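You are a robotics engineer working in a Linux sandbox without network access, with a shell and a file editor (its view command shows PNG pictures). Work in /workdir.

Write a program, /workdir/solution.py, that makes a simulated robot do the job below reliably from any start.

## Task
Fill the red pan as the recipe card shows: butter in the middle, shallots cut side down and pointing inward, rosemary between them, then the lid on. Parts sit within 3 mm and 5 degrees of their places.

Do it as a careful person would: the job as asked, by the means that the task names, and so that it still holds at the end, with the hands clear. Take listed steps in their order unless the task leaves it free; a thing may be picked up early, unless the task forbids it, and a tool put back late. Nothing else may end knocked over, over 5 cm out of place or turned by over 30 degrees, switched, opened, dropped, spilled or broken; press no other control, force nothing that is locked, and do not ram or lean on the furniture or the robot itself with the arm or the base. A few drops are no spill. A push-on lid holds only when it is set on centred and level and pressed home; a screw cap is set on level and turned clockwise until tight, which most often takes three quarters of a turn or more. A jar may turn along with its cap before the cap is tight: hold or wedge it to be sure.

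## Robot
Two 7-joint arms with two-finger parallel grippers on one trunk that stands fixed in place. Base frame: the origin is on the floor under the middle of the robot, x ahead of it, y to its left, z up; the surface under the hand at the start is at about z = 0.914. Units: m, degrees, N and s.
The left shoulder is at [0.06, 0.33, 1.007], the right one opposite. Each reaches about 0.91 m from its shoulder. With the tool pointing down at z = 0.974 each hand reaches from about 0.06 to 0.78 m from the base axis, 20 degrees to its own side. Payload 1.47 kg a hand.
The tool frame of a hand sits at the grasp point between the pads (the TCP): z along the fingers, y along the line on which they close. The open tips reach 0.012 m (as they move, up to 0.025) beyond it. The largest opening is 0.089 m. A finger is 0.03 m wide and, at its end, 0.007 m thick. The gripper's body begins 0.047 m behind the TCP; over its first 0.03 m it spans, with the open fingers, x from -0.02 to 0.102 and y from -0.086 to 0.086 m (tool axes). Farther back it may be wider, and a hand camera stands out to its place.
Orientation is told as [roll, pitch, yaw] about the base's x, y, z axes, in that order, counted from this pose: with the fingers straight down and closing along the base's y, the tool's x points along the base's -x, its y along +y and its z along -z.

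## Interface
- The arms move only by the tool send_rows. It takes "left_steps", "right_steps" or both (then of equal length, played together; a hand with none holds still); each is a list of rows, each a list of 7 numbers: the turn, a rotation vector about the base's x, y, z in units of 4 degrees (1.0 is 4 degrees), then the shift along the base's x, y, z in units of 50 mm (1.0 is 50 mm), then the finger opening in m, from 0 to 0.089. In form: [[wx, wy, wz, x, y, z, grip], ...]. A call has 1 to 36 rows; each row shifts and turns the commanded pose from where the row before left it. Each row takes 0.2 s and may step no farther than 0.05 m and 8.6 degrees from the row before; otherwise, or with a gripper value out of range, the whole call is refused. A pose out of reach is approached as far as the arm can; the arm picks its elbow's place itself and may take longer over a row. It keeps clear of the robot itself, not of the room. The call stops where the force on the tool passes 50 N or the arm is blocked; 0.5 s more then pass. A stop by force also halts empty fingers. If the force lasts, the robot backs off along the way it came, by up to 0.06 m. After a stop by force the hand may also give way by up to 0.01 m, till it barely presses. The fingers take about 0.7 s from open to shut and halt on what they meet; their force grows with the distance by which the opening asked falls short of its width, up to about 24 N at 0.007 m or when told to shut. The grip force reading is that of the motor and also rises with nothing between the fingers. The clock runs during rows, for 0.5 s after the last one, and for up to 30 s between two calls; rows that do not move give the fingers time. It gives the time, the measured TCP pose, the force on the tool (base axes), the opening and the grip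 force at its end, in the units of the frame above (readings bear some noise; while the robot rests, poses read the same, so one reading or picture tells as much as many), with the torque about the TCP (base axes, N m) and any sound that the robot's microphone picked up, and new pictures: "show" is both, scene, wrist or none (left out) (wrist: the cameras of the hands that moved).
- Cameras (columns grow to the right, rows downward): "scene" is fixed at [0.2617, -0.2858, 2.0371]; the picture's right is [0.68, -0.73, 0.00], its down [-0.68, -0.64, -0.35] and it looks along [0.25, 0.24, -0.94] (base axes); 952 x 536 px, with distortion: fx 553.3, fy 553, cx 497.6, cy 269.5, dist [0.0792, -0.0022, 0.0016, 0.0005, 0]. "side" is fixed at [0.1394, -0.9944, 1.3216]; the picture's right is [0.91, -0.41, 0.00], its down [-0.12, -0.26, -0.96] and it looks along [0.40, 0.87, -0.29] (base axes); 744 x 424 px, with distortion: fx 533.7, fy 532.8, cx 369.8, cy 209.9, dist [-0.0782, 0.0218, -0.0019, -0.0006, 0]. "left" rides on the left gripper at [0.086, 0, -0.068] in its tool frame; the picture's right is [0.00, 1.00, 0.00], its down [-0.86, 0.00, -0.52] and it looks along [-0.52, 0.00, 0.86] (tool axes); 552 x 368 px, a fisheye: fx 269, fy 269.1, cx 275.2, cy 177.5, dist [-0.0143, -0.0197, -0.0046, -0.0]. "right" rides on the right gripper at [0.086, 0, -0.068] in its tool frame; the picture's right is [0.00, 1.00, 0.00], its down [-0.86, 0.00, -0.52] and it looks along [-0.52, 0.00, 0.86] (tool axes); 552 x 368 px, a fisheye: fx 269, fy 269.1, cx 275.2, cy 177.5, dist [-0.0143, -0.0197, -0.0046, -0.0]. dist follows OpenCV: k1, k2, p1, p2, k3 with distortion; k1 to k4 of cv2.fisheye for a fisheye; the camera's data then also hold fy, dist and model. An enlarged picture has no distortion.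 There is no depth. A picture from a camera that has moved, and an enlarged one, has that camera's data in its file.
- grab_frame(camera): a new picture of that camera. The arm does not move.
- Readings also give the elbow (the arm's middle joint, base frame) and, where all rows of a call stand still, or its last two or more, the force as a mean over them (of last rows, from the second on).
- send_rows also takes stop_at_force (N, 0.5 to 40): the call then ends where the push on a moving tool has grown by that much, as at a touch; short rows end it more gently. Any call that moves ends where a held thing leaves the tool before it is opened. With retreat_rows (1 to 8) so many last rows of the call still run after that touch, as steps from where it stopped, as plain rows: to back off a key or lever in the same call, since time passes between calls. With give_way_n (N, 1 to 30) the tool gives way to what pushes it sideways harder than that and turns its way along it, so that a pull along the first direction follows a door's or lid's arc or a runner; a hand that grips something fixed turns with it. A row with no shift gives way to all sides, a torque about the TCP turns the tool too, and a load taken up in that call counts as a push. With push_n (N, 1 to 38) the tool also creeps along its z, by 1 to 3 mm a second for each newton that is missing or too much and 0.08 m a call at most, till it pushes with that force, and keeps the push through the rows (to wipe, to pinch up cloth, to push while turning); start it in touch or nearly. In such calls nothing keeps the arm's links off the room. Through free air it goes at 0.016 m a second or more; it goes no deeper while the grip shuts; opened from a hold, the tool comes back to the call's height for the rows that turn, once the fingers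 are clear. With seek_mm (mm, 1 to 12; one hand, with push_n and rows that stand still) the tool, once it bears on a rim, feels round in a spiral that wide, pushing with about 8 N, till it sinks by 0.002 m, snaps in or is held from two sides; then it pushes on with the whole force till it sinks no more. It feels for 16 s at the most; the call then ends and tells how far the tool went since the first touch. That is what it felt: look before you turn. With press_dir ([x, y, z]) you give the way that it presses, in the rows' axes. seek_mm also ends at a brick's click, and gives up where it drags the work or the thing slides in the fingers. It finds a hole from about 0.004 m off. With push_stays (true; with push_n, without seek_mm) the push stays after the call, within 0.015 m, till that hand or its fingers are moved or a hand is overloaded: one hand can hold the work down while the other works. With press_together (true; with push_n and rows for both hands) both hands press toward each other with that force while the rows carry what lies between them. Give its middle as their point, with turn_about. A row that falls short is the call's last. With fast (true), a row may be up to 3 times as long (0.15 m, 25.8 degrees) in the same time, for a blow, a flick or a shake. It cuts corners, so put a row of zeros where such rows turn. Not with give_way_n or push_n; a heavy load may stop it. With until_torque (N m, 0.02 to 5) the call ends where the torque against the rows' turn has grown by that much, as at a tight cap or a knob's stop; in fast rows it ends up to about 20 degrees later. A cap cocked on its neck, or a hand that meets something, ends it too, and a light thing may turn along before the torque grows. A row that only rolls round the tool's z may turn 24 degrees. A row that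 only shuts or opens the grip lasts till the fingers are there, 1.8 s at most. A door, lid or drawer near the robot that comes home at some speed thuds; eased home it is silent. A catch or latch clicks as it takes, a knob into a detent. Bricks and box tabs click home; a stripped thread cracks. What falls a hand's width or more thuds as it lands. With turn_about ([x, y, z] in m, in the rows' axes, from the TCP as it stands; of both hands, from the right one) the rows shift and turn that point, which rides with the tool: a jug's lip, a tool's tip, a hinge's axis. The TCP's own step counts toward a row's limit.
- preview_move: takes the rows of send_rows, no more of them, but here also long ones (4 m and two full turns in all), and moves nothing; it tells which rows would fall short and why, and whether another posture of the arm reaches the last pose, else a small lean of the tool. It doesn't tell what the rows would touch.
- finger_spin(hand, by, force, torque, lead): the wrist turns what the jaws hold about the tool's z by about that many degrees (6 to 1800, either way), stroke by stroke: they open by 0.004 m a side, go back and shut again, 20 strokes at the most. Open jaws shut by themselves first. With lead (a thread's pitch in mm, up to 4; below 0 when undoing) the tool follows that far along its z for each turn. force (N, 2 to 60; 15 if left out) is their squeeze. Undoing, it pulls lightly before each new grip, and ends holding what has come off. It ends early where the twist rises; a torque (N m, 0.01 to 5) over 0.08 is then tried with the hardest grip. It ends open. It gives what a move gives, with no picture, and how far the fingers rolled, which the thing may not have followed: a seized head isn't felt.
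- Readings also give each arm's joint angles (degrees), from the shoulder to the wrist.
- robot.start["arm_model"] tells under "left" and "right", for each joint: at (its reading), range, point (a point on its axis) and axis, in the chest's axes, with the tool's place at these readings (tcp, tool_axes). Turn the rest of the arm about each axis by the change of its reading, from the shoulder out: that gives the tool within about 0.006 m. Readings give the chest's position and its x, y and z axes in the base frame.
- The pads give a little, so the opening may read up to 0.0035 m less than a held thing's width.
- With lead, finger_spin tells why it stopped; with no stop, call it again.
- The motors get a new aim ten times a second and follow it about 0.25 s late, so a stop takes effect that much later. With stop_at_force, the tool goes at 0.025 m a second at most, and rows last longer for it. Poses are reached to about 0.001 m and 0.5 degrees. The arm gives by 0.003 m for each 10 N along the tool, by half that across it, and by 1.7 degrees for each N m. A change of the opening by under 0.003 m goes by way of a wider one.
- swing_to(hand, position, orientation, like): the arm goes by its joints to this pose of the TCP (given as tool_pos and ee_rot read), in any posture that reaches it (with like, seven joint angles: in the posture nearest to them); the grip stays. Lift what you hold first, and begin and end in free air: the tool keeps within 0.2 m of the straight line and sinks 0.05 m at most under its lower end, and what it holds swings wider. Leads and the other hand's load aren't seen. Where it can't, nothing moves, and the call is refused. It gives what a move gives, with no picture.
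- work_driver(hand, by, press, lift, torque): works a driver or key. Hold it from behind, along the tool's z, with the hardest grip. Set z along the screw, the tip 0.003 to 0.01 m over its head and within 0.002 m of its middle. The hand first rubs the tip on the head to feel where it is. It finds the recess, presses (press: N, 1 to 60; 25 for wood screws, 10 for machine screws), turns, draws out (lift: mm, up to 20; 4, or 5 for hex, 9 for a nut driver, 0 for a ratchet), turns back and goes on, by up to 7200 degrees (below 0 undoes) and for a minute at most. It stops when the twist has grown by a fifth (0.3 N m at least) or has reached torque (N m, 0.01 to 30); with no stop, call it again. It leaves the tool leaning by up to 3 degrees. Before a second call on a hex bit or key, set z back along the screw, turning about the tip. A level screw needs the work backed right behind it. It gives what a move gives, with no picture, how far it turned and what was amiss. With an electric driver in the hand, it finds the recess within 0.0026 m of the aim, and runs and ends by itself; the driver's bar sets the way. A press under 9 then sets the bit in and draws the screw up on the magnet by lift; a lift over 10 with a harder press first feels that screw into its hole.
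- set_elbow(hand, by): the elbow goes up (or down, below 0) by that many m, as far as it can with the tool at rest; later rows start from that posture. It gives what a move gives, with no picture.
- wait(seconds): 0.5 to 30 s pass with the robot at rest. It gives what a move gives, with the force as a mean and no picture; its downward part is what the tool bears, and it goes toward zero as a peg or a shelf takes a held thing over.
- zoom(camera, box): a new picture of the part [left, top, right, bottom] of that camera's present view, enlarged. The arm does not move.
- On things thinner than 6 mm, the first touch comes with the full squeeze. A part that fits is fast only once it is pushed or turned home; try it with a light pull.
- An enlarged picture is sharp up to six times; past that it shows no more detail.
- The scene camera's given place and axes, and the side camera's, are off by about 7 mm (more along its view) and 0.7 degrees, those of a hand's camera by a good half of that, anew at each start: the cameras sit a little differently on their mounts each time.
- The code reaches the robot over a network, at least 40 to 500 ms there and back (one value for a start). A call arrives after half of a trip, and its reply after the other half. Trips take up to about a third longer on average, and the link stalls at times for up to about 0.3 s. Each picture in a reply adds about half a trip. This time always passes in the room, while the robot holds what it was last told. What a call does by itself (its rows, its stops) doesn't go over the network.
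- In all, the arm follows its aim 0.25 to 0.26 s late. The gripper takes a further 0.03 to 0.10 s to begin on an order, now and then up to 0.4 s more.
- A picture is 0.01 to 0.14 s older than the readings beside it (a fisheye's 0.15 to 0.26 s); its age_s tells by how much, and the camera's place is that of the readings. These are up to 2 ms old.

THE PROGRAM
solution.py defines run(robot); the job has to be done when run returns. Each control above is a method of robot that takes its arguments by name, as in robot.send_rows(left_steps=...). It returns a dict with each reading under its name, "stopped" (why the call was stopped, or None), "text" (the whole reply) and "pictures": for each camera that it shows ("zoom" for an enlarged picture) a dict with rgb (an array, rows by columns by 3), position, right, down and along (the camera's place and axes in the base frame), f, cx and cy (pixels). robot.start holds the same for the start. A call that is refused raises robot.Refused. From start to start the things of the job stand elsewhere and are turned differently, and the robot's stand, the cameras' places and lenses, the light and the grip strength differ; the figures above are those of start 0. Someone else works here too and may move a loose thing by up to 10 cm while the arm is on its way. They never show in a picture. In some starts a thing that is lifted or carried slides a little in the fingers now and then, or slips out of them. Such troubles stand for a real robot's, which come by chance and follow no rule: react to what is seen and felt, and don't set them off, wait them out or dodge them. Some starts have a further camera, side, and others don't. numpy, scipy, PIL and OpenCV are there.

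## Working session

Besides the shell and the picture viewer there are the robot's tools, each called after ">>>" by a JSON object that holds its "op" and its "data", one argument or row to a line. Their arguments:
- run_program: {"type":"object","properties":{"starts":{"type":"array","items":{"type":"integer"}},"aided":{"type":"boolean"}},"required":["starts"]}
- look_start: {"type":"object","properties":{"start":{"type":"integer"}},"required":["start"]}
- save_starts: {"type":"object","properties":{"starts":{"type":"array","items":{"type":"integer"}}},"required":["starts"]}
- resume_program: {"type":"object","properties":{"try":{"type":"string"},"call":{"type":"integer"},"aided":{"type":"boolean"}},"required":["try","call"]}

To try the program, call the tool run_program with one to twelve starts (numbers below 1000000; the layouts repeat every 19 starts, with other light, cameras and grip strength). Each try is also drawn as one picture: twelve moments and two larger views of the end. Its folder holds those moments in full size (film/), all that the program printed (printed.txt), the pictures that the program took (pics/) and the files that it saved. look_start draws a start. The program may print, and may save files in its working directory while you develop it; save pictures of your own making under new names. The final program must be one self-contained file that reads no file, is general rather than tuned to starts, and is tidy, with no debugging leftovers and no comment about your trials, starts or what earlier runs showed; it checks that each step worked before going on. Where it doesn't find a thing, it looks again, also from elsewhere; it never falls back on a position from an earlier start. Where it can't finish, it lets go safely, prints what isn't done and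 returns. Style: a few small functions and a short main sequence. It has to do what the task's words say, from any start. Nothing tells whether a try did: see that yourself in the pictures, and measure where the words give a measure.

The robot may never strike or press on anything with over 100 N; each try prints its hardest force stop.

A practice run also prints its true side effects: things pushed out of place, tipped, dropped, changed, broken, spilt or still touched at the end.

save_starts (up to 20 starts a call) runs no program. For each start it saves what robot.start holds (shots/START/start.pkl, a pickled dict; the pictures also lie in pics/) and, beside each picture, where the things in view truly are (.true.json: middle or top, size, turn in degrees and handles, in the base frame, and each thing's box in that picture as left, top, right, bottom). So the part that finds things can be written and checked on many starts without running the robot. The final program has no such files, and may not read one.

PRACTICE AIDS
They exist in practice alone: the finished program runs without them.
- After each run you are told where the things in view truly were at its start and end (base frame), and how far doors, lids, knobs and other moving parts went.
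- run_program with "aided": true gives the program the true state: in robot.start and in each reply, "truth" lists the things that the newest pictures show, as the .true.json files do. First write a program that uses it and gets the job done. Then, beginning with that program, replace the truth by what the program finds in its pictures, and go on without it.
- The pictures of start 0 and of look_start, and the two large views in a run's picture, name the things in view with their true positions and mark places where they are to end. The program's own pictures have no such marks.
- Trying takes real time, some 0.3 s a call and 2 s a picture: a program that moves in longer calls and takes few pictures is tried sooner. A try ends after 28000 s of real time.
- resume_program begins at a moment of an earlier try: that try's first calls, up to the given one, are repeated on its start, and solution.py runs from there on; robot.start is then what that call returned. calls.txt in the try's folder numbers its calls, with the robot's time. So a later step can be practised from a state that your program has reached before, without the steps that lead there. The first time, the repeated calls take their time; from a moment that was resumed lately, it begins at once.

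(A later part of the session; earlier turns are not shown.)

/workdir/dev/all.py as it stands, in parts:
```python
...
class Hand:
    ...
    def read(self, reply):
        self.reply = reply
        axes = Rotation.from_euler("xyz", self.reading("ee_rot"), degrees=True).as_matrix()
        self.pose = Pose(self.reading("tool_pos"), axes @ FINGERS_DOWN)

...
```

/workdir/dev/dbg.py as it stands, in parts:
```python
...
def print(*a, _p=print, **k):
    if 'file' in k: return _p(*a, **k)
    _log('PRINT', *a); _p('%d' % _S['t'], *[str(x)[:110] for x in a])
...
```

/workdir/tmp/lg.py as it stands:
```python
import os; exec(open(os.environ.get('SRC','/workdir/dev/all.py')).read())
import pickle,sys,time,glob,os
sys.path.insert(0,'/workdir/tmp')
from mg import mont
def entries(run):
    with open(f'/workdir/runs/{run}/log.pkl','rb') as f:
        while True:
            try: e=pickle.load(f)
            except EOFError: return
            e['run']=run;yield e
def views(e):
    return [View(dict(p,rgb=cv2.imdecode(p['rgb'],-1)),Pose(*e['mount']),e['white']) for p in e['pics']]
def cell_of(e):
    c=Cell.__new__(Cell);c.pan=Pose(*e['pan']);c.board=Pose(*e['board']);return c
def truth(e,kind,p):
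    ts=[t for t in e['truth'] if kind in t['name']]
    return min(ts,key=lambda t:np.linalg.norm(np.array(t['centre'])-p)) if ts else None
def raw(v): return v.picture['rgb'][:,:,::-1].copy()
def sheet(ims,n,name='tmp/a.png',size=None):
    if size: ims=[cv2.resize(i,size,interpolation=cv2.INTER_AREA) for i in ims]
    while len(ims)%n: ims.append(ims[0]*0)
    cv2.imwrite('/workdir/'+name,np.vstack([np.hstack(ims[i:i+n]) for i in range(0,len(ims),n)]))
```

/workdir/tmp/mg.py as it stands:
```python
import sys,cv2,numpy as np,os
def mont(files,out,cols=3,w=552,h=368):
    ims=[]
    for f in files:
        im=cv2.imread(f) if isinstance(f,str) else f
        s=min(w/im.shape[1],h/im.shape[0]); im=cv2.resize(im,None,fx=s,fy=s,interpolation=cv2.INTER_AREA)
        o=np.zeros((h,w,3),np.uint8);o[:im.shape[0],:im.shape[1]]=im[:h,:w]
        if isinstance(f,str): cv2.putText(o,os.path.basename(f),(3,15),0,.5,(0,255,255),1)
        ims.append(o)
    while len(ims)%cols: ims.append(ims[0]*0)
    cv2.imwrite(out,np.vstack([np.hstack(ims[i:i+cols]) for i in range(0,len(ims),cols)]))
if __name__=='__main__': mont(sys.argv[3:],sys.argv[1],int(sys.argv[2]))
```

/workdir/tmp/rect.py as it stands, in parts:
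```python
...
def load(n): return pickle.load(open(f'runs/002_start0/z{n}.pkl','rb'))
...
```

```bash
cd /workdir; cat > tmp/n10.py <<'E'
exec(open('/workdir/tmp/lg.py').read())
for run in sys.argv[1:]:
    last=None
    for e in entries(run):
        for t in e['truth']:
            if 'card' in t['name'] and t['centre']!=last: last=t['centre']; print(run,e['t'],e['n'],e['tag'],t)
E
python tmp/n10.py 028_start96 026_start77 028_start90 028_start92 | cut -c1-200; awk '$1>735 && $1<830' runs/028_start88/log.txt | cut -c1-200; cat tmp/m1.py | head -40; python - <<'E'
import json,glob
for f in sorted(glob.glob('/workdir/shots/1/pics/*.true.json')):
    d=json.load(open(f)); d=d if isinstance(d,list) else list(d.values())[0]
    print(f,[t for t in d if 'card' in t.get('name','')])
E
```

```text
028_start96 43.0 18 sweep {'name': 'recipe card', 'centre': [0.709, -0.503, 1.047], 'size': [0.42, 0.193, 0.265], 'yaw': -88.0, 'tilt': 0, 'foot_top_z': [0.914, 1.179]}
028_start96 649.6 267 sweep {'name': 'recipe card', 'centre': [0.713, -0.51, 1.047], 'size': [0.42, 0.193, 0.265], 'yaw': -88.0, 'tilt': 0, 'foot_top_z': [0.914, 1.179]}
026_start77 44.1 18 sweep {'name': 'recipe card', 'centre': [0.708, -0.503, 1.047], 'size': [0.42, 0.193, 0.265], 'yaw': -88.0, 'tilt': 0, 'foot_top_z': [0.914, 1.179]}
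028_start90 40.4 18 sweep {'name': 'recipe card', 'centre': [0.749, -0.425, 1.047], 'size': [0.42, 0.193, 0.265], 'yaw': -90.0, 'tilt': 0, 'foot_top_z': [0.914, 1.179]}
028_start92 37.6 18 sweep {'name': 'recipe card', 'centre': [0.707, -0.364, 1.047], 'size': [0.42, 0.193, 0.265], 'yaw': -92.0, 'tilt': 0, 'foot_top_z': [0.914, 1.179]}
 743.0 #357 inspect shallot [0.7458, 0.1736, 0.9235] -96.3 tilt 0 roll 0 err [-0.2, -0.4, 0.5] yaw -0.3 tilt 0/0
 743.0 #357 NUDGE [0.7543, 0.1778, 0.9612] [0.018, 0.0, 0.0]
 753.0 #360   stopped send_rows stopped in row 12 (left hand): the force on the tool changed by as much as was asked; the commanded pose now lies on the row's line, as far along as t
 759.2 #363   nudged left p[0.7695, 0.1792, 1.0239] tw-0 lean15 j7 5 w12.2 g0.1 F[0.6, 0.3, -0.2]
 764.4 #369 inspect shallot [0.747, 0.1741, 0.9235] -96.7 tilt 0 roll 0 err [0.0, 0.1, 0.5] yaw 0.3 tilt 0/0
 764.4 #369 NUDGE [0.7555, 0.1784, 0.9612] [0.018, 0.0, 0.0]
 775.1 #372   stopped send_rows stopped in row 13 (left hand): the force on the tool changed by as much as was asked; the commanded pose now lies on the row's line, as far along as t
 781.6 #375   nudged left p[0.7671, 0.1791, 1.0246] tw-0 lean15 j7 5 w12.0 g0.0 F[-0.7, -0.6, 0.5]
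 787.0 #381 inspect shallot [0.7519, 0.1738, 0.9235] -96.6 tilt 0 roll 0 err [-0.1, -0.2, 0.5] yaw 0.4 tilt 0/0
 787.0 #382 CARRY Ls~ lean 20/20 twist 65/45 spin -30 pitch 20 roll 0 at [-17.1, 6.3, -2.9] w 36/48 goal [0.535, 0.1144, 0.9355] -128.9
 808.1 #393   took left p[0.7546, 0.1829, 0.9437] tw65 lean20 j7 77 w35.6 g10.9 F[-0.6, -0.1, 1.5] d[-0.5, -0.3, -0.2] r[0.2, -0.0, -0.0]
 811.8 #394   over left p[0.5415, 0.1221, 1.0151] tw45 lean20 j7 59 w35.6 g10.8 F[0.4, -0.1, 1.1]
 821.7 #400   stopped send_rows stopped in row 9 (left hand): the force on the tool changed by as much as was asked; the commanded pose now lies on the row's line, as far along as th
 821.7 #400   down left p[0.5431, 0.1205, 0.956] tw44 lean20 j7 64 w35.6 g10.5 F[-0.7, -0.7, -0.2] d[0.4, -0.2, 0.1] r[0.3, -0.1, 0.0]
import re,glob,numpy as np,collections
first=collections.defaultdict(list); adj=collections.defaultdict(list); err=collections.defaultdict(list); again=collections.defaultdict(list); pan=[]
for f in glob.glob('runs/01[156]_*/log.txt'):
    last=None; L=open(f).read().splitlines()
    for i,l in enumerate(L):
        m=re.search(r'CARRY (\S+)',l)
        if m: last=m.group(1)
        m=re.search(r'survey pan .*\(\[(\S+), (\S+), \S+\], (\S+)\)',l)
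        if m: pan.append([float(m.group(1)),float(m.group(2))])
        m=re.search(r'OFF (\w+) (\S+) \[(\S+), (\S+), (\S+)\] (\S+)',l)
        if m:
            v=[float(x) for x in m.groups()[1:]]
            (again if last is None else adj if last[2]=='!' else first)[m.group(1)].append(v); last=None
            e=re.search(r'err \[(\S+), (\S+), (\S+)\]',L[i-1])
            if e: err[m.group(1)].append([float(x) for x in e.groups()])
np.set_printoptions(precision=2,suppress=True)
for n,d in (('first',first),('adj',adj),('again',again)):
    for k,v in d.items():
        v=np.array(v); ok=v[v[:,0]<1]
        print(n,k,len(v),'share pct 25/50/75/90',np.percentile(v[:,0],[25,50,75,90]),'<.3 %.2f <.4 %.2f <.5 %.2f'%tuple((v[:,0]<t).mean() for t in (.3,.4,.5)),'mean',ok[:,1:].mean(0),'sd',ok[:,1:].std(0))
for k,v in err.items():
    v=np.array(v); v=v[np.abs(v[:,:2]).max(1)<4]; print('meas-truth',k,len(v),v.mean(0),v.std(0),'max',np.linalg.norm(v[:,:2],axis=1).max(),np.percentile(np.linalg.norm(v[:,:2],axis=1),[50,90,99]))
pan=np.array(pan); print('pan',len(pan),pan.mean(0),pan.std(0),abs(pan).max(0))
print('again top', sorted([(v[0],k) for k in again for v in again[k]])[-10:])
print('adj', sorted([(v[0],k[0]) for k in adj for v in adj[k]]))Traceback (most recent call last):
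  File "<stdin>", line 4, in <module>
TypeError: 'float' object is not iterable
```

```bash
cd /workdir; ls; wc -l dev/*.py solution.py; cat dev/build.sh
```

```text
dev
dev_bak_0810
dev_bak_1300
dev_bak_1540
pics
runs
shots
solution.py
start0
tmp
  1365 dev/all.py
    82 dev/dbg.py
   234 dev/p1_base.py
   176 dev/p2_hand.py
   389 dev/p3_see.py
   161 dev/p4_plan.py
   405 dev/p5_job.py
  1299 solution.py
  4111 total
#!/bin/bash
cd /workdir
cat dev/p1_base.py dev/p2_hand.py dev/p3_see.py dev/p4_plan.py dev/p5_job.py > dev/all.py
if [ "$1" = final ]; then cp dev/all.py solution.py; else cat dev/all.py dev/dbg.py $2 > solution.py; fi
```

```bash
cd /workdir; cat dev/p1_base.py dev/p2_hand.py
```

```text
"""Fills the pan as the recipe card shows and puts its lid on."""
import contextlib
import copy
import functools
import itertools

import cv2
import numpy as np
from scipy.optimize import approx_fprime, least_squares
from scipy.spatial.transform import Rotation

COUNTER = 0.914
UP = np.array([0.0, 0.0, 1.0])
FINGERS_DOWN = np.diag([-1.0, 1.0, -1.0])
CAMERA_IN_TOOL = np.array([0.0866, 0.0, -0.068])
WIDE_OPEN = 0.089
MAX_TWIST = 150
TRAVEL_HEIGHT = COUNTER + 0.11


class Trouble(Exception):
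    """A step did not work out; the caller may look again and retry."""


# ---------------------------------------------------------------- geometry

def turn(vector):
    return Rotation.from_rotvec(vector, degrees=True).as_matrix()


def turn_of(matrix):
    return Rotation.from_matrix(matrix).as_rotvec(degrees=True)


def wrap(angle, period=360):
    return (angle + period / 2) % period - period / 2


def heading(degrees):
    a = np.radians(degrees)
    return np.stack([np.cos(a), np.sin(a), 0 * a], -1)


def bearing(vector):
    return np.degrees(np.arctan2(vector[..., 1], vector[..., 0]))


def gap(a, b):
    return np.linalg.norm((np.asarray(a) - b)[..., :2], axis=-1)


def at_height(point, z):
    return np.array([point[0], point[1], z])


class Pose:
    """A rigid placement, or an array of them: position p and axes R (as columns)."""

    def __init__(self, p, R=np.eye(3)):
        self.p, self.R = np.array(p, float), R

    @classmethod
    def flat(cls, p, yaw):
        return cls(p, turn(yaw * UP))

    def __matmul__(self, other):
        return Pose(self.out(other.p), self.R @ other.R)

    def __getitem__(self, index):
        return Pose(self.p[index], self.R[index])

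    def out(self, points):
        return points @ self.R.T + self.p

    def into(self, points):
        return (points - self.p) @ self.R

    def moved(self, shift):
        return Pose(self.p + shift, self.R)

    def backed(self, distance):
        return self.moved(-distance * self.R[:, 2])

    def nudged(self, step):
        """Shifted by step[:3] (mm) and turned by step[3:] (degrees)."""
        return Pose(self.p + step[:3] / 1000, turn(step[3:]) @ self.R)

    @property
    def yaw(self):
        return bearing(self.R[..., 0])

    @property
    def tilt(self):
        return np.degrees(np.arccos(np.clip(self.R[..., 2, 2], -1, 1)))


# ----------------------------------------------------------------- cameras

class View:
    """A picture with its camera; mount and white correct its given place and colours."""

    def __init__(self, picture, mount=Pose([0, 0, 0]), white=1.0):
        axes = np.array([picture["right"], picture["down"], picture["along"]]).T
        self.picture, self.white = picture, white
        self.rgb = np.ascontiguousarray(picture["rgb"] / white, np.float32)
        self.pose = Pose(picture["position"], turn(turn_of(axes))) @ mount
        self.focal = np.array([picture["f"], picture.get("fy", picture["f"])])
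        self.model, self.k = picture.get("model"), picture.get("dist")
        self.enlarged = self.model is None
        self.centre = np.array([picture["cx"], picture["cy"]]) - (0 if self.enlarged else 0.5)

    def fisheye_gain(self, angle):
        return np.polyval([*self.k[3::-1], 1], angle ** 2)

    def project(self, points):
        q = self.pose.into(points)
        if self.model == "fisheye":
            r = np.hypot(q[..., :1], q[..., 1:2]) + 1e-12
            angle = np.minimum(np.arctan2(r, q[..., 2:]), 1.3)
            xy = q[..., :2] / r * angle * self.fisheye_gain(angle)
        else:
            xy = q[..., :2] / np.maximum(q[..., 2:], 1e-3)
            if not self.enlarged:
                r2 = np.minimum((xy ** 2).sum(-1, keepdims=True), 1.5)
                xy = xy * (1 + self.k[0] * r2 + self.k[1] * r2 ** 2)
        return xy * self.focal + self.centre

    def on_plane(self, pixels, z):
        """Where the rays of a hand camera's pixels meet the height z."""
        xy = (pixels - self.centre) / self.focal
        if self.model == "fisheye":
            angle = r = np.linalg.norm(xy, axis=-1, keepdims=True) + 1e-12
            for _ in range(6):
                angle = r / self.fisheye_gain(angle)
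            xy = xy / r * np.tan(angle)
        rays = np.concatenate([xy, np.ones_like(xy[..., :1])], -1) @ self.pose.R.T
        return self.pose.p + rays * (z - self.pose.p[2]) / rays[..., 2:]

    def sees(self, points):
        pixels = self.project(points)
        inside = ((pixels > 2) & (pixels < np.array(self.rgb.shape[1::-1]) - 3)).all(-1)
        if self.model == "fisheye":
            x, y = np.moveaxis((pixels - self.centre) / self.focal, -1, 0)
            fingers = (y > 0.13) & (abs(x) > 0.28) | (y > 0.55)
            inside &= (np.hypot(x, y) < 0.95) & ~fingers
        return inside

    def colours(self, points):
        """The picture's colours at a two-dimensional array of points."""
        return sample(self.rgb, self.project(points))

    def without(self, bodies):
        """The view with these convex bodies painted over in grey."""
        view = copy.deepcopy(self)
        for body in bodies:
            hull = cv2.convexHull(np.int32(self.project(body).round()))
            cv2.polylines(cv2.fillConvexPoly(view.rgb, hull, (1, 1, 1)), [hull], True, (1, 1, 1), 3)
        return view


def sample(image, pixels):
    pixels = pixels.astype(np.float32)
    return cv2.remap(image, pixels[..., 0], pixels[..., 1], cv2.INTER_LINEAR,
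                     borderMode=cv2.BORDER_REPLICATE)


def grid(pose, half, step):
    """Points on the xy plane of a pose, as the pixels of a top view."""
    xs, ys = (np.arange(-n, n + 1) * step for n in np.round(np.broadcast_to(half, 2) / step))
    return pose.out(np.stack(np.broadcast_arrays(xs[None], ys[:, None], 0.0), -1))


def blur(image, sigma):
    return cv2.GaussianBlur(image.astype(np.float32), (0, 0), sigma)


def speckles(view, points):
    """The fine pattern in a top view of the counter, and where it shows bare granite."""
    grey = view.colours(points).mean(-1)
    pattern = (blur(grey, 1) - blur(grey, 5)) / (blur(grey, 8) + 1)
    near = gap(points, view.pose.p) < 1.3 * (view.pose.p[2] - COUNTER)
    bare = view.sees(points) & near & (cv2.cornerMinEigenVal(pattern, 9) > 0.012 ** 2)
    bare = cv2.morphologyEx(np.uint8(bare), cv2.MORPH_CLOSE, np.ones((7, 7)))
    return pattern, cv2.erode(bare, np.ones((29, 29))) > 0


def match_counter(views, reach):
    """Pixel pairs that show the same speckle of the counter in two views."""
    middle = np.mean([view.pose.p for view in views], 0)
    points = grid(Pose(at_height(middle, COUNTER)), 0.36, 0.001)
    maps, pairs, h = [speckles(view, points) for view in views], [], 12
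    for i, j in itertools.combinations(range(len(views)), 2):
        (first, usable_i), (second, usable_j) = maps[i], maps[j]
        found = []
        for y, x in np.argwhere((usable_i & usable_j)[40:-40:10, 40:-40:10]) * 10 + 40:
            w = h + reach
            score = cv2.matchTemplate(second[y - w:y + w + 1, x - w:x + w + 1],
                                      first[y - h:y + h + 1, x - h:x + h + 1], cv2.TM_CCOEFF_NORMED)
            _, best, _, (u, v) = cv2.minMaxLoc(score)
            if best < 0.75 or not (0 < u < 2 * reach and 0 < v < 2 * reach):
                continue
            before, after = score[[v, v - 1], [u - 1, u]], score[[v, v + 1], [u + 1, u]]
            sharpness = 2 * best - before - after
            if sharpness.min() > 0.03:
                shift = np.array([u, v]) - reach + (after - before) / (2 * sharpness)
                found.append([points[y, x], points[y, x] + np.append(shift, 0) / 1000])
        if found:
            found = np.array(found)
            pairs.append((i, views[i].project(found[:, 0]), j, views[j].project(found[:, 1])))
    return pairs


def solve_mount(pictures):
    """The correction of a hand camera's mount that makes its pictures agree, and the granite's colour."""
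    def views_for(step):
        return [View(picture, Pose([0, 0, 0]).nudged(step)) for picture in pictures]

    def mismatch(step):
        views = views_for(step)
        return np.concatenate([(views[i].on_plane(a, COUNTER) - views[j].on_plane(b, COUNTER))[:, :2].ravel()
                               for i, a, j, b in pairs]) * 1000

    step = np.zeros(6)
    for reach, scales in ((26, (5, 1)), (4, (0.3,))):
        pairs = match_counter(views_for(step), reach)
        if len(pairs) < 3:
            raise Trouble("too little of the counter is in view to calibrate a hand camera")
        for scale in scales:
            step = least_squares(mismatch, step, loss="cauchy", f_scale=scale).x
    if (abs(mismatch(step)) < 0.5).sum() < 120:
        raise Trouble("a hand camera's pictures do not agree")
    views = views_for(step)
    granite = np.concatenate([sample(blur(views[i].rgb, 4), a[None])[0] for i, a, _, _ in pairs])
    return Pose([0, 0, 0]).nudged(step), np.median(granite, 0)


# -------------------------------------------------------------------- arms

def tip_length(opening):
    """How far the fingertips reach beyond the TCP at this opening."""
    return np.sqrt(0.055 ** 2 - (opening / 2 - 0.009) ** 2) - 0.0295


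class Hand:
    """One arm with its gripper and camera."""

    def __init__(self, robot, name):
        self.robot, self.name = robot, name
        self.side = 1 if name == "left" else -1
        self.shoulder = np.add(robot.start["chest position"], robot.start["arm_model"][name]["point"][1])
        self.mount, self.white, self.opening = Pose([0, 0, 0]), None, WIDE_OPEN
        self.read(robot.start)

    def read(self, reply):
        self.reply = reply
        axes = Rotation.from_euler("xyz", self.reading("ee_rot"), degrees=True).as_matrix()
        self.pose = Pose(self.reading("tool_pos"), axes @ FINGERS_DOWN)

    def reading(self, key):
        return np.array(self.reply[f"{self.name}_{key}"])

    def compose(self, p, twist, lean=0 * UP):
        """The tool at p, twisted from 'camera away from the shoulder', then leaned."""
        yaw = bearing(p - self.shoulder) + 180 + twist
        return Pose(p, turn(lean) @ turn(yaw * UP) @ FINGERS_DOWN)

    def twist(self, pose):
        x, z = pose.R[..., 0], pose.R[..., 2]
        return wrap(bearing(x + z * x[..., 2:] / (1.000001 - z[..., 2:])) - bearing(pose.p - self.shoulder))

    def decompose(self, pose):
        axis = np.cross(-UP, pose.R[:, 2])
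        return np.r_[pose.p, self.twist(pose), axis / (np.linalg.norm(axis) + 1e-12) * (180 - pose.tilt)]

    def leaning(self, p, lean, twist=0):
        """The tool at p with its fingers pointing away from the shoulder by this angle."""
        return self.compose(p, twist, lean * np.cross(heading(bearing(p - self.shoulder)), UP))

    def spare_reach(self, pose):
        """How far the elbow is from straight at this pose."""
        along = pose.R[..., 2]
        back = self.shoulder - (pose.p - 0.2467 * along)
        height = (back * along).sum(-1)
        return 0.638 - np.hypot(height, np.sqrt((back ** 2).sum(-1) - height ** 2) - 0.076)

    def within_reach(self, pose):
        """The pose, drawn toward the shoulder as far as need be."""
        inward = -heading(bearing(pose.p - self.shoulder))
        while self.spare_reach(pose) < 0 and gap(pose.p, self.shoulder) > 0.2:
            pose = pose.moved(0.004 * inward)
        return pose

    def strain(self, pose):
        """How awkward it is to work at a pose; infinite where the arm cannot."""
        twist, lean = abs(self.twist(pose)), 180 - pose.tilt
        able = (self.spare_reach(pose.moved(0.025 * UP)) > 0) & (twist < MAX_TWIST) & (lean < 72)
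        return np.where(able, 0.15 * lean + (lean / 18) ** 3 + 0.02 * twist + (twist / 125) ** 10, np.inf)

    def rows_through(self, poses, steps, swing=7.5):
        """Rows of at most these shifts and this turn that keep the wrist within its range."""
        here, last, rows = self.decompose(self.pose), self.pose, []
        joint = self.side * self.reading("joint angles")[6]
        here[3] = joint + wrap(here[3] - joint)
        for pose, step in zip(poses, np.broadcast_to(steps, len(poses))):
            there = self.decompose(pose)
            for count in itertools.count(int(np.linalg.norm(pose.p - last.p) / step) + 1):
                path = [self.compose(s[:3], s[3], s[4:]) for s in np.linspace(here, there, count + 1)[1:]]
                more = np.array([np.r_[turn_of(b.R @ a.R.T) / 4, (b.p - a.p) / 0.05, self.opening]
                                 for a, b in zip([last] + path, path)])
                if np.linalg.norm(more[:, :3], axis=1).max() * 4 < swing and abs(there - here)[3] / count < 90:
                    break
            here, last, rows = there, pose, rows + more.tolist()
        return rows

    def can_follow(self, poses):
        rows = self.rows_through(poses, 0.3, 40)[:36]
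        return "fall short" not in self.robot.preview_move(**{f"{self.name}_steps": rows})["text"]

    def send(self, rows, **options):
        """Play the rows; gives the reason if they were stopped."""
        for first in range(0, len(rows), 36):
            self.read(self.robot.send_rows(**{f"{self.name}_steps": rows[first:first + 36]}, **options))
            if self.reply["stopped"]:
                return self.reply["stopped"]

    def still(self, count):
        return [[0.0] * 6 + [float(self.opening)]] * count

    def move(self, *poses, step=0.04, rest=0):
        """Go through the poses, then stand still for so many rows."""
        stopped = self.send(self.rows_through(poses, step) + self.still(rest))
        if stopped:
            raise Trouble(stopped)
        if self.distance(poses[-1]) > 0.01:
            raise Trouble(f"the {self.name} hand fell short of its pose")

    def settle(self, pose):
        """Take up a pose close by exactly."""
        for _ in range(3):
            if self.distance(pose) < 0.0004 and np.linalg.norm(turn_of(pose.R @ self.pose.R.T)) < 0.4:
                return
            self.move(pose, step=0.004, rest=1)

    def feel(self, pose, step, force=3):
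        """Go slowly toward the pose; true if a touch ended the move."""
        return self.send(self.rows_through([pose], step) + self.still(1), stop_at_force=force)

    def distance(self, pose):
        return np.linalg.norm(self.pose.p - pose.p)

    def grip(self, opening, rest=2):
        self.opening = float(np.clip(opening, 0, WIDE_OPEN))
        self.send(self.still(1 + rest))

    def holding(self):
        return self.reading("grip_force") > 3 and self.reading("width") > 0.008

    def raised(self, pose, z):
        return self.within_reach(pose.moved(max(z - pose.p[2], 0) * UP))

    def let_go(self, opening, level=TRAVEL_HEIGHT):
        """Open the fingers, draw them back and rise."""
        self.grip(opening, rest=1)
        back = self.within_reach(self.pose.backed(0.025))
        self.move(back, self.raised(back, level), step=(0.008, 0.02))

    def park(self):
        rest = self.compose(self.shoulder + [0.27, 0.13 * self.side, 0.17], -self.side * 30)
        if self.distance(rest) > 0.02:
            self.move(rest)
            self.read(self.robot.set_elbow(hand=self.name, by=0.2))

    def picture(self, reply, key):
        return dict(reply["pictures"][key], position=self.pose.out(CAMERA_IN_TOOL))

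    def picture_from(self, pose):
        self.opening = WIDE_OPEN
        self.move(self.raised(pose, TRAVEL_HEIGHT - 0.01), rest=5)
        return self.picture(self.robot.grab_frame(camera=self.name), self.name)

    def sweep(self, middle):
        """Views of the counter around a point from five poses; the first sweep calibrates the camera."""
        stations = ((135, 0, 0.06, 0.246), (45, 0, -0.06, 0.196), (0, -0.1, 0, 0.246),
                    (-45, 0, 0.06, 0.196), (-135, 0, -0.06, 0.246))
        pictures = [self.picture_from(self.compose(at_height(middle, COUNTER) + shift, -self.side * twist))
                    for twist, *shift in stations]
        if self.white is None:
            self.mount, self.white = solve_mount(pictures)
        return [View(picture, self.mount, self.white) for picture in pictures]

    def viewpoint(self, point, sideways, twist):
        """The most upright pose in reach that has the point in front of the camera."""
        for lean in range(0, 46, 5):
            axes = self.leaning(point, lean, twist).R
            pose = Pose(point - axes @ [0.03, sideways, 0.10], axes)
            if self.spare_reach(pose) > 0:
                break
        return pose

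    def look(self, point, twist=0):
        """Whole and enlarged views of a point from two sides."""
        wholes, close_ups = [], []
        for sideways in (-0.05, 0.05):
            whole = View(self.picture_from(self.viewpoint(point, sideways, twist)), self.mount, self.white)
            half = whole.focal[0] * 0.06 / np.linalg.norm(point - whole.pose.p)
            middle = np.clip(whole.project(point), half, np.array(whole.rgb.shape[1::-1]) - half)
            zoomed = self.robot.zoom(camera=self.name, box=[int(v) for v in np.r_[middle - half, middle + half]])
            wholes.append(whole)
            close_ups.append(View(self.picture(zoomed, "zoom"), self.mount, self.white))
        return wholes, close_ups
```

```bash
cd /workdir; cat dev/p3_see.py
```

```text
# ------------------------------------------------------------------ things

def revolved(xs, radii, sweep=360, height=1.0, base=0.0):
    """Points on a body of revolution about x, from its profile in mm."""
    x = np.union1d(xs, np.arange(xs[0], xs[-1], 3.0))
    ring = np.roll(heading(np.arange(0, sweep + 1, 7.5 if sweep < 360 else 15)), 1, -1) * [0, 1, height]
    points = np.interp(x, xs, radii)[:, None, None] * ring + x[:, None, None] * [1, 0, 0] + base * UP
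    return points.reshape(-1, 3) / 1000


def block(size, rounding):
    """Points on a box with rounded edges, from its size in mm."""
    core = np.array(size) / 2 - rounding
    marks = [np.r_[-half - rounding, np.linspace(-half, half, 7), half + rounding] for half in core]
    points = np.array([p for p in itertools.product(*marks) if (np.abs(p) > core).any()])
    outward = points - np.clip(points, -core, core)
    return (points - outward + rounding * outward / np.linalg.norm(outward, axis=1)[:, None]) / 1000


def needle(number, angle):
    """Points on one of the flat needles that spiral round a sprig's stem, from its angle to the stem."""
    tip = turn([137.508 * number, 0, 0]) @ turn([0, -angle, 0]) @ [12, 0, 0] - 0.7 * UP
    shares = [(0, 0, 0), (0.3, 1.35, 0), (0.3, -1.35, 0), (0.6, 1.2, 0), (0.6, -1.2, 0),
              (0.45, 0, 0.3), (0.45, 0, -0.3), (1, 0, 0)]
    return (shares @ np.array([tip, heading(bearing(tip) + 90), UP]) + [0.785 * number - 26.3, 0, 0]) / 1000


NEEDLES = np.array([needle(*pair) for pair in enumerate([
    39, 34, 34, 45, 43, 43, 38, 35, 32, 36, 42, 38, 47, 39, 33, 37, 40, 42, 27, 38, 40, 38,
    44, 36, 31, 42, 31, 33, 42, 40, 36, 39, 42, 33, 39, 34, 40, 35, 39, 38, 37, 38, 36, 39,
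    31, 34, 33, 27, 26, 28, 29, 35, 32, 28, 34, 21, 24, 26, 21, 25, 21, 22, 18, 13])])
SHALLOT = revolved([-26.7, -26, -24, -21, -17, -12, -7, -2, 3, 8, 13, 18, 26.7],
                   [0, 5.7, 9.3, 12.3, 14.5, 16.2, 16.7, 16.4, 15.5, 13.8, 11.4, 8, 1.2], 180, 1.13, -9.5)
BODY = {"butter": block((28, 28, 17), 1.5), "shallot": SHALLOT, "rosemary": revolved([-36, 36], [8, 8])}
LOOKS = {**BODY, "board": block((230, 280, 12), 2),
         "knob": np.roll(revolved([-7, -6, 6, 7], [16.5, 17.5, 17.5, 16.5]), -1, 1),
         "rosemary": revolved([-26, -19, -10, 15, 28, 33], [1, 6, 6.8, 6.3, 4.7, 1.5])}
AREA = {"butter": 1050e-6, "shallot": 1400e-6, "rosemary": 680e-6, "board": 0.065}
BOARD_TOP, PAN_FLOOR, PAN_RIM, HANDLE_MIDDLE, KNOB_MIDDLE = COUNTER + np.array([12, 5, 50, 35, 45]) / 1000
PART_MIDDLE = COUNTER + 0.016
RIM_RADIUS = 0.1161
BOARD_HALF = np.array([0.115, 0.14])


def resting(kind, point, yaw, lean=0 * UP):
    """The pose of a part that lies on this point: flat, or leaned about its own axes."""
    axes = turn(yaw * UP) @ turn(lean)
    return Pose(point - (BODY[kind] @ axes[2]).min() * UP, axes)


# -------------------------------------------------------------- perception

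def coloured(view, points, kind):
    """Where a top view shows the colour of this kind of thing."""
    rgb = blur(view.colours(points), 1)
    light = rgb.mean(-1)
    r, g, b = np.moveaxis(rgb, -1, 0) / (light + 0.03)
    yellow = 2 * g - r - b > max(0.21, np.percentile((2 * g - r - b)[::4, ::4], 75) + 0.05)
    saturated = (rgb * view.white)[..., 1] > 238
    washed_out = saturated | (abs(g - r - 0.02) < 0.06) & (light > 1.5)
    return view.sees(points) & {
        "butter": yellow & (g - r < 0.03) & (r - b > 0.25) & (light > 0.5) | washed_out & (g - b > 0.22),
        "glare": washed_out & (g - b > np.where(saturated, -0.08, 0.03)),
        "shallot": (b - g + 0.3 * np.minimum(r - g, 0.3) > 0.15) & (light > 0.25),
        "shaded shallot": (r + b - 2 * g > 0.2) & (b - g > -0.05) & (r - g < 0.8),
        "rosemary": (g - np.maximum(r, b) > 0.06) & (light < 1.6),
        "board": (g - b > 0.15) & (r - g > 0.1) & (r - g < 1.3 * (g - b)),
        "enamel": (abs(r - b) < 0.33) & (light > 1.15),
        "red": (r - g > 0.35) & (abs(g - b) < 0.2 * (r - g)),
    }[kind]


def redness(view, points):
    rgb = view.colours(points)
    return (rgb[..., 0] - rgb[..., 1]) / (rgb.mean(-1) + 0.03)


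def disc(diameter):
    return cv2.getStructuringElement(cv2.MORPH_ELLIPSE, (int(diameter) | 1,) * 2)


def lobes(contour, step):
    """A contour, cut into convex pieces where notches show that shallots overlap."""
    if not 1.1 < cv2.contourArea(contour) * step ** 2 / AREA["shallot"] < 5:
        return [contour]
    hull = cv2.convexHull(contour)
    depths = [cv2.pointPolygonTest(hull, point, True) for point in contour[:, 0].tolist()]
    if max(depths) * step < 0.003:
        return [contour]
    contour = np.roll(contour, -np.argmax(depths), 0)
    cuts = [(contour[:n], np.r_[contour[n:], contour[:1]])
            for n in np.linspace(0.1, 0.9, 100).dot(len(contour)).astype(int)]
    arcs = min(cuts, key=lambda cut: sum(cv2.contourArea(cv2.convexHull(arc)) ** 1.05 for arc in cut))
    return [lobe for arc in arcs for lobe in lobes(arc, step)]


def mask_of(view, points, kind, glare):
    """Where a top view shows things of this kind; glare may count too."""
    step = gap(points[0, 0], points[0, 1])
    mask = np.uint8(coloured(view, points, kind) | (glare and coloured(view, points, "glare")))
    if kind == "rosemary":
        near = cv2.dilate(cv2.morphologyEx(mask, cv2.MORPH_OPEN, disc(0.0008 / step)), disc(0.012 / step))
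        contrast = cv2.morphologyEx(blur(redness(view, points), 1), cv2.MORPH_BLACKHAT, disc(0.018 / step))
        greener = contrast > np.clip(0.45 * cv2.dilate(blur(contrast, 0.001 / step), disc(0.012 / step)), 0.06, 0.13)
        mask = cv2.morphologyEx(near & greener | mask & (not view.enlarged), cv2.MORPH_CLOSE, disc(0.004 / step))
    mask = cv2.morphologyEx(mask, cv2.MORPH_OPEN, disc(0.003 / step))
    if kind == "shallot":
        mask = cv2.dilate(mask, disc(0.016 / step)) & coloured(view, points, "shaded shallot")
        purple = view.colours(points) @ [1, -2, 1]
        mask &= cv2.erode(mask, disc(0.003 / step)) | (blur(purple, 1) > blur(purple, 3))
        mask = cv2.morphologyEx(mask, cv2.MORPH_OPEN, disc(0.003 / step))
    return mask


def patches(view, points, kind, glare=False):
    """The patches in a top view that may be of this kind, as (flat pose, outline)."""
    step, mask = gap(points[0, 0], points[0, 1]), mask_of(view, points, kind, glare)
    inner = cv2.erode(np.uint8(view.sees(points)), disc(5), borderValue=0) > 0
    contours = cv2.findContours(mask, cv2.RETR_EXTERNAL, cv2.CHAIN_APPROX_NONE)[0]
    if kind == "shallot":
        contours = [lobe for contour in contours for lobe in lobes(contour, step)]
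    for contour in contours:
        share = cv2.contourArea(contour) * step ** 2 / AREA[kind]
        if not 0.3 < share < 4:
            continue
        inside = points[cv2.drawContours(0 * mask, [contour], 0, 1, -1) > 0]
        axis = np.linalg.eigh(np.cov(inside.T))[1][:, -1]
        x, y = contour[::max(1, len(contour) // 120), 0].T
        for piece in np.array_split(inside[np.argsort(inside @ axis)], max(1, int(share + 0.35))):
            axis = np.linalg.eigh(np.cov(piece.T))[1][:, -1]
            yield Pose.flat(piece.mean(0), bearing(axis)), points[y, x][inner[y, x]]


def cast(points, eye, z):
    """Where (mm) the rays from the eye through the points meet the height z."""
    return (eye + (points - eye) * (z - eye[2]) / (points[..., 2:] - eye[2]))[..., :2] * 1000


def off_silhouette(points, eye, outline):
    """How far (mm) each point of an outline lies outside a convex body seen from the eye."""
    shadow = cast(points, eye, outline[0, 2])
    hull = shadow[cv2.convexHull(np.float32(shadow), returnPoints=False)[:, 0]]
    normals = heading(bearing(np.roll(hull, -1, 0) - hull) - 90)[:, :2]
    return (outline[:, :2] * 1000 @ normals.T - (hull * normals).sum(1)).max(1)


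def fit_silhouettes(kind, outlines, pose, free, scales=(3, 0.5)):
    """The pose whose silhouettes follow the (eye, outline) pairs, and the share of them that it misses."""
    def nudged(values):
        step = np.zeros(6)
        step[free] = values
        return pose.nudged(step)

    def misfit(values):
        points = nudged(values).out(LOOKS[kind])
        offsets = [off_silhouette(points, *pair) for pair in outlines]
        if kind == "rosemary":
            offsets = [(offset - np.clip(offset.mean(), -2.5, 0)) / 1.4 for offset in offsets]
        return np.concatenate(offsets + [0.02 * values])

    values = np.zeros(len(free))
    for scale in scales:
        values = least_squares(misfit, values, loss="cauchy", f_scale=scale, max_nfev=25, xtol=1e-3,
                               jac=lambda v: approx_fprime(v, misfit, 0.02)).x
    return nudged(values), np.mean(1 - np.exp(-misfit(values) ** 2))


def needle_lean(view, pose):
    """Above 0 if a sprig's needles fan out toward the +x of the pose, below 0 if the other way."""
    points = grid(pose, (0.024, 0.007), 0.00025)
    across, along = np.gradient(np.log(blur(view.colours(points).mean(-1), 1) + 0.1))
    return -(along * across * np.sign(pose.into(points)[..., 1])).sum() / (along ** 2 + across ** 2).sum()


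def upright(kind, pose):
    """The most upright of the poses in which a part looks the same."""
    if kind == "rosemary":
        x = pose.R[:, 0]
        y = heading(pose.yaw + 90)
        return Pose(pose.p, np.array([x, y, np.cross(x, y)]).T)
    if kind == "butter" and pose.tilt > 90:
        return Pose(pose.p, pose.R @ turn([180, 0, 0]))
    return pose


def outlines_near(kind, views, near, glare):
    """The (eye, outline) pair of the patch nearest to a point in each view, and their middle and yaw."""
    points = grid(Pose(at_height(near, PART_MIDDLE)), 0.075, 0.0003)
    outlines, guesses = [], []
    for view in views:
        found = [(guess, edge[gap(edge, guess.p) < 0.04]) for guess, edge in patches(view, points, kind, glare)]
        found = [patch for patch in found if len(patch[1]) > 20]
        if not found:
            raise Trouble(f"no {kind} is in view where it was expected")
        guess, outline = min(found, key=lambda patch: gap(patch[0].p, guesses[0].p if guesses else near))
        guesses.append(guess)
        outlines.append((view.pose.p, outline))
    return outlines, np.mean([guess.p for guess in guesses], 0), guesses[0].yaw


def measure_part(kind, views, near, ground):
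    """The pose of the part that the close-ups show near a point; ground gives the height under it."""
    def clearance(pose):
        body = pose.out(BODY[kind])
        return body[:, 2] - ground(body)

    glare = kind == "butter" and ground(near) in (COUNTER, BOARD_TOP)
    outlines, middle, yaw = outlines_near(kind, views, near, glare)
    starts = {"butter": itertools.product((0, 45, 90, 135), (0, -45, 45, 90)),
              "shallot": itertools.product((0, 180), (0, -25, 25, -155, 155)), "rosemary": ((0, 0), (180, 0))}[kind]
    fits = [fit_silhouettes(kind, outlines, Pose(middle, turn((yaw + spin) * UP) @ turn([roll, 0, 0])), range(6))
            for spin, roll in starts]
    if kind == "rosemary":
        fits = [fit for fit in fits if sum(needle_lean(view, upright(kind, fit[0])) for view in views) > 0] or fits
    pose, missed = min(fits, key=lambda fit: fit[1] + 6 * abs(clearance(fit[0]).min()))
    pose = upright(kind, pose)
    for level in np.unique(ground(pose.out(BODY[kind])))[:2]:
        flat = resting(kind, at_height(pose.p, level), pose.yaw)
        lying, missed_lying = fit_silhouettes(kind, outlines, flat, [0, 1, 5])
        if missed_lying < missed + 0.09 and np.mean(clearance(lying) < -0.002) < 0.03:
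            pose, missed = lying, missed_lying
            break
    if missed > 0.45:
        raise Trouble(f"the pictures of the {kind} do not agree")
    return pose


def match_needles(views, pose):
    """The pose of a sprig that lies flat, refined by its needles, and how far it is rolled about its stem."""
    def detail(image):
        return blur(image, 1) - blur(image, 5)

    def drawn(eye, roll):
        image = np.zeros((81, 321), np.uint8)
        for points in cast(NEEDLES @ turn([roll, 0, 0]).T, eye, 0) * 4 + [160, 40]:
            cv2.fillConvexPoly(image, cv2.convexHull(np.int32(points * 8)), 1, shift=3)
        return detail(image)

    frames = [Pose.flat(pose.p, pose.yaw + change) for change in np.arange(-4.2, 4.3, 0.6)]
    seen = [[detail(np.minimum(-redness(view, grid(frame, (0.046, 0.014), 0.00025)), 0.3)) for view in views]
            for frame in frames]
    matches = [(0.4, pose, 0)]
    for roll in range(-135, 181, 45):
        drawings = [drawn(pose.into(view.pose.p), roll) for view in views]
        for frame, images in zip(frames, seen):
            peaks = [cv2.minMaxLoc(cv2.matchTemplate(*pair, cv2.TM_CCOEFF_NORMED)) for pair in zip(images, drawings)]
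            shift = np.append(np.mean([peak[3] for peak in peaks], 0) - [24, 16], 0) * 0.00025
            matches.append((np.mean([peak[1] for peak in peaks]), frame @ Pose(shift), roll))
    return max(matches, key=lambda match: match[0])[1:]


def sightings(views, middle, kind):
    """Where at least two of the views show a part of this kind, as rough poses, the surest first."""
    points = grid(Pose(at_height(middle, PART_MIDDLE)), 0.5, 0.001)
    found = [(view, pose) for view in views for pose, _ in patches(view, points, kind)]
    while found:
        groups = [{view: other for view, other in found if gap(other.p, pose.p) < 0.014} for _, pose in found]
        poses = list(max(groups, key=len).values())
        if len(poses) < 2:
            return
        spot = np.mean([pose.p for pose in poses], 0)
        yield Pose(spot, poses[0].R)
        found = [(view, pose) for view, pose in found if gap(pose.p, spot) > 0.028]


def vote(views, points, opinion):
    """The mean of the views' opinions on each point; steep views count more."""
    rays = np.array([view.pose.p - points for view in views])
    weights = np.array([view.sees(points) for view in views]) * rays[..., 2] ** 2 / (rays ** 2).sum(-1)
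    return np.float32((weights * [opinion(view) for view in views]).sum(0) / (weights.sum(0) + 0.4))


def colour_vote(views, points, kind):
    return vote(views, points, lambda view: coloured(view, points, kind))


def mean_over(image, region):
    return cv2.filter2D(image, -1, np.float32(region / region.sum()), borderType=cv2.BORDER_CONSTANT)


def ring(inner, outer, step):
    radius = gap(grid(Pose([0, 0, 0]), outer, step), 0)
    return (radius >= inner) & (radius <= outer)


def best_spot(points, score):
    return points.reshape(-1, 3)[score.argmax()], score.max()


def spot_pan(views, middle, half):
    """The rough centre of the pan: pale enamel with red around it."""
    points = grid(Pose(at_height(middle, PAN_RIM - 0.01)), half, 0.003)
    red = np.maximum(colour_vote(views, points, "red"), colour_vote(views, points + 0.01 * UP, "red"))
    enamel = mean_over(colour_vote(views, points, "enamel") - red, ring(0, 0.105, 0.003))
    return best_spot(points, np.maximum(enamel, 0) ** 2 * mean_over(cv2.dilate(red, disc(5)), ring(0.112, 0.13, 0.003)))


def spot_board(views, middle, half):
    """The rough pose of the board: a wooden rectangle of its size with none around it."""
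    points = grid(Pose(at_height(middle, BOARD_TOP)), half, 0.004)
    wood, found = colour_vote(views, points, "board"), []
    for yaw in range(0, 180, 6):
        beyond = (abs(grid(Pose.flat([0, 0, 0], -yaw), 0.24, 0.004))[..., :2] - BOARD_HALF).max(-1)
        spot, score = best_spot(points, mean_over(wood, beyond < 0) - 2 * mean_over(wood, abs(beyond - 0.025) < 0.015))
        found.append((Pose.flat(spot - 0.006 * UP, yaw), score))
    return max(found, key=lambda pair: pair[1])


def spot_knob(views, near, step):
    """The lid's knob within 5 cm of a point: a dark patch of its shape with brighter ground on every side."""
    def contrast(view):
        light = np.clip(view.colours(points).mean(-1), 0.4, 1.1)
        beyond = off_silhouette(LOOKS["knob"] + near, view.pose.p, around.reshape(-1, 3)).reshape(sector.shape)
        band = np.sign(beyond) * (abs(beyond) < 3)
        rises = [mean_over(light, (sector == n) & (band > 0)) - mean_over(light, (sector == n) & (band < 0))
                 for n in range(6)]
        return np.min(rises, 0) + np.mean(rises, 0) - np.maximum(mean_over(light, beyond < 0) - 0.7, 0)

    points, around = grid(Pose(near), 0.08, step), grid(Pose(near), 0.03, step)
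    sector = (bearing(around - near) + 180) // 60 % 6
    views = [view for view in views if view.sees(points[::10, ::10]).any()]
    if not views:
        return near, 0
    return best_spot(points, vote(views, points, contrast) * (abs(points - near).max(-1) < 0.052))


def measure_board(views, board):
    points = grid(Pose(at_height(board.p, BOARD_TOP)), 0.3, 0.001)
    outlines = [(view.pose.p, outline) for view in views
                for pose, outline in patches(view, points, "board") if gap(pose.p, board.p) < 0.15 and len(outline)]
    if not outlines:
        raise Trouble("the board is not in view")
    return fit_silhouettes("board", outlines, board, [0, 1, 5], (10, 2, 0.5))[0]


def rim_points(views, centre, reach):
    """Where, going out from the centre, the pan's pale inside turns into its red rim."""
    radii = RIM_RADIUS + np.arange(-reach, reach, 0.0002)
    points = at_height(centre, PAN_RIM) + heading(np.arange(0, 360, 2.0))[:, None] * radii[:, None]
    found = []
    for view in views:
        rise = np.gradient(blur(redness(view, points), 2), axis=1)
        rows = np.flatnonzero(view.sees(points).all(1) & (rise.max(1) > 0.012))
        found.append(points[rows, rise[rows].argmax(1)])
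    return np.concatenate(found)


def measure_rim(views, centre):
    """The centre of the pan's rim."""
    def misfit(xy):
        return (gap(rim, np.append(xy, 0)) - RIM_RADIUS) * 1000

    for reach, scale in ((0.03, 5), (0.005, 0.4)):
        rim = rim_points(views, centre, reach)
        if len(rim) < 60:
            raise Trouble("the pan's rim is not in view")
        centre = at_height(least_squares(misfit, centre[:2], loss="cauchy", f_scale=scale).x, PAN_RIM)
    if np.median(abs(misfit(centre[:2]))) > 1.6:
        raise Trouble("the pan's rim is not clearly in view")
    return centre


def measure_pan(views, centre):
    """The pose of the pan's floor, with x along the handle."""
    centre = at_height(measure_rim(views, centre), HANDLE_MIDDLE)
    angles = np.arange(0, 360, 0.5)
    points = centre + heading(angles)[:, None] * np.arange(0.15, 0.25, 0.002)[:, None]
    pose = Pose.flat(centre, angles[blur(colour_vote(views, points, "red"), 6).mean(1).argmax()])
    points = grid(pose.moved(0.2 * pose.R[:, 0]), (0.05, 0.025), 0.0005)
    turns = []
    for view in views:
        red = np.clip(redness(view, points) - 0.2, 0, 0.4) * view.sees(points).all(0)
        columns = red.sum(0) > 10
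        turns.append((red * bearing(pose.into(points))).sum(0)[columns] / red.sum(0)[columns])
    turns = np.concatenate(turns)
    if len(turns) < 100:
        raise Trouble("the pan's handle is not in view")
    return Pose.flat(at_height(centre, PAN_FLOOR), pose.yaw + turns.mean())


def balanced(picture):
    """A view of an uncalibrated camera, with its colours set by the grey things at counter height."""
    points = grid(Pose([0.5, 0, COUNTER]), (0.3, 0.5), 0.005)
    view = View(picture)
    colours = blur(view.colours(points), 2)[view.sees(points)]
    grey = colours[(np.ptp(colours, axis=1) < 0.3 * colours.mean(1)) & (colours.mean(1) > 25)]
    return View(picture, white=np.median(grey, 0) if len(grey) > 100 else 90)
```

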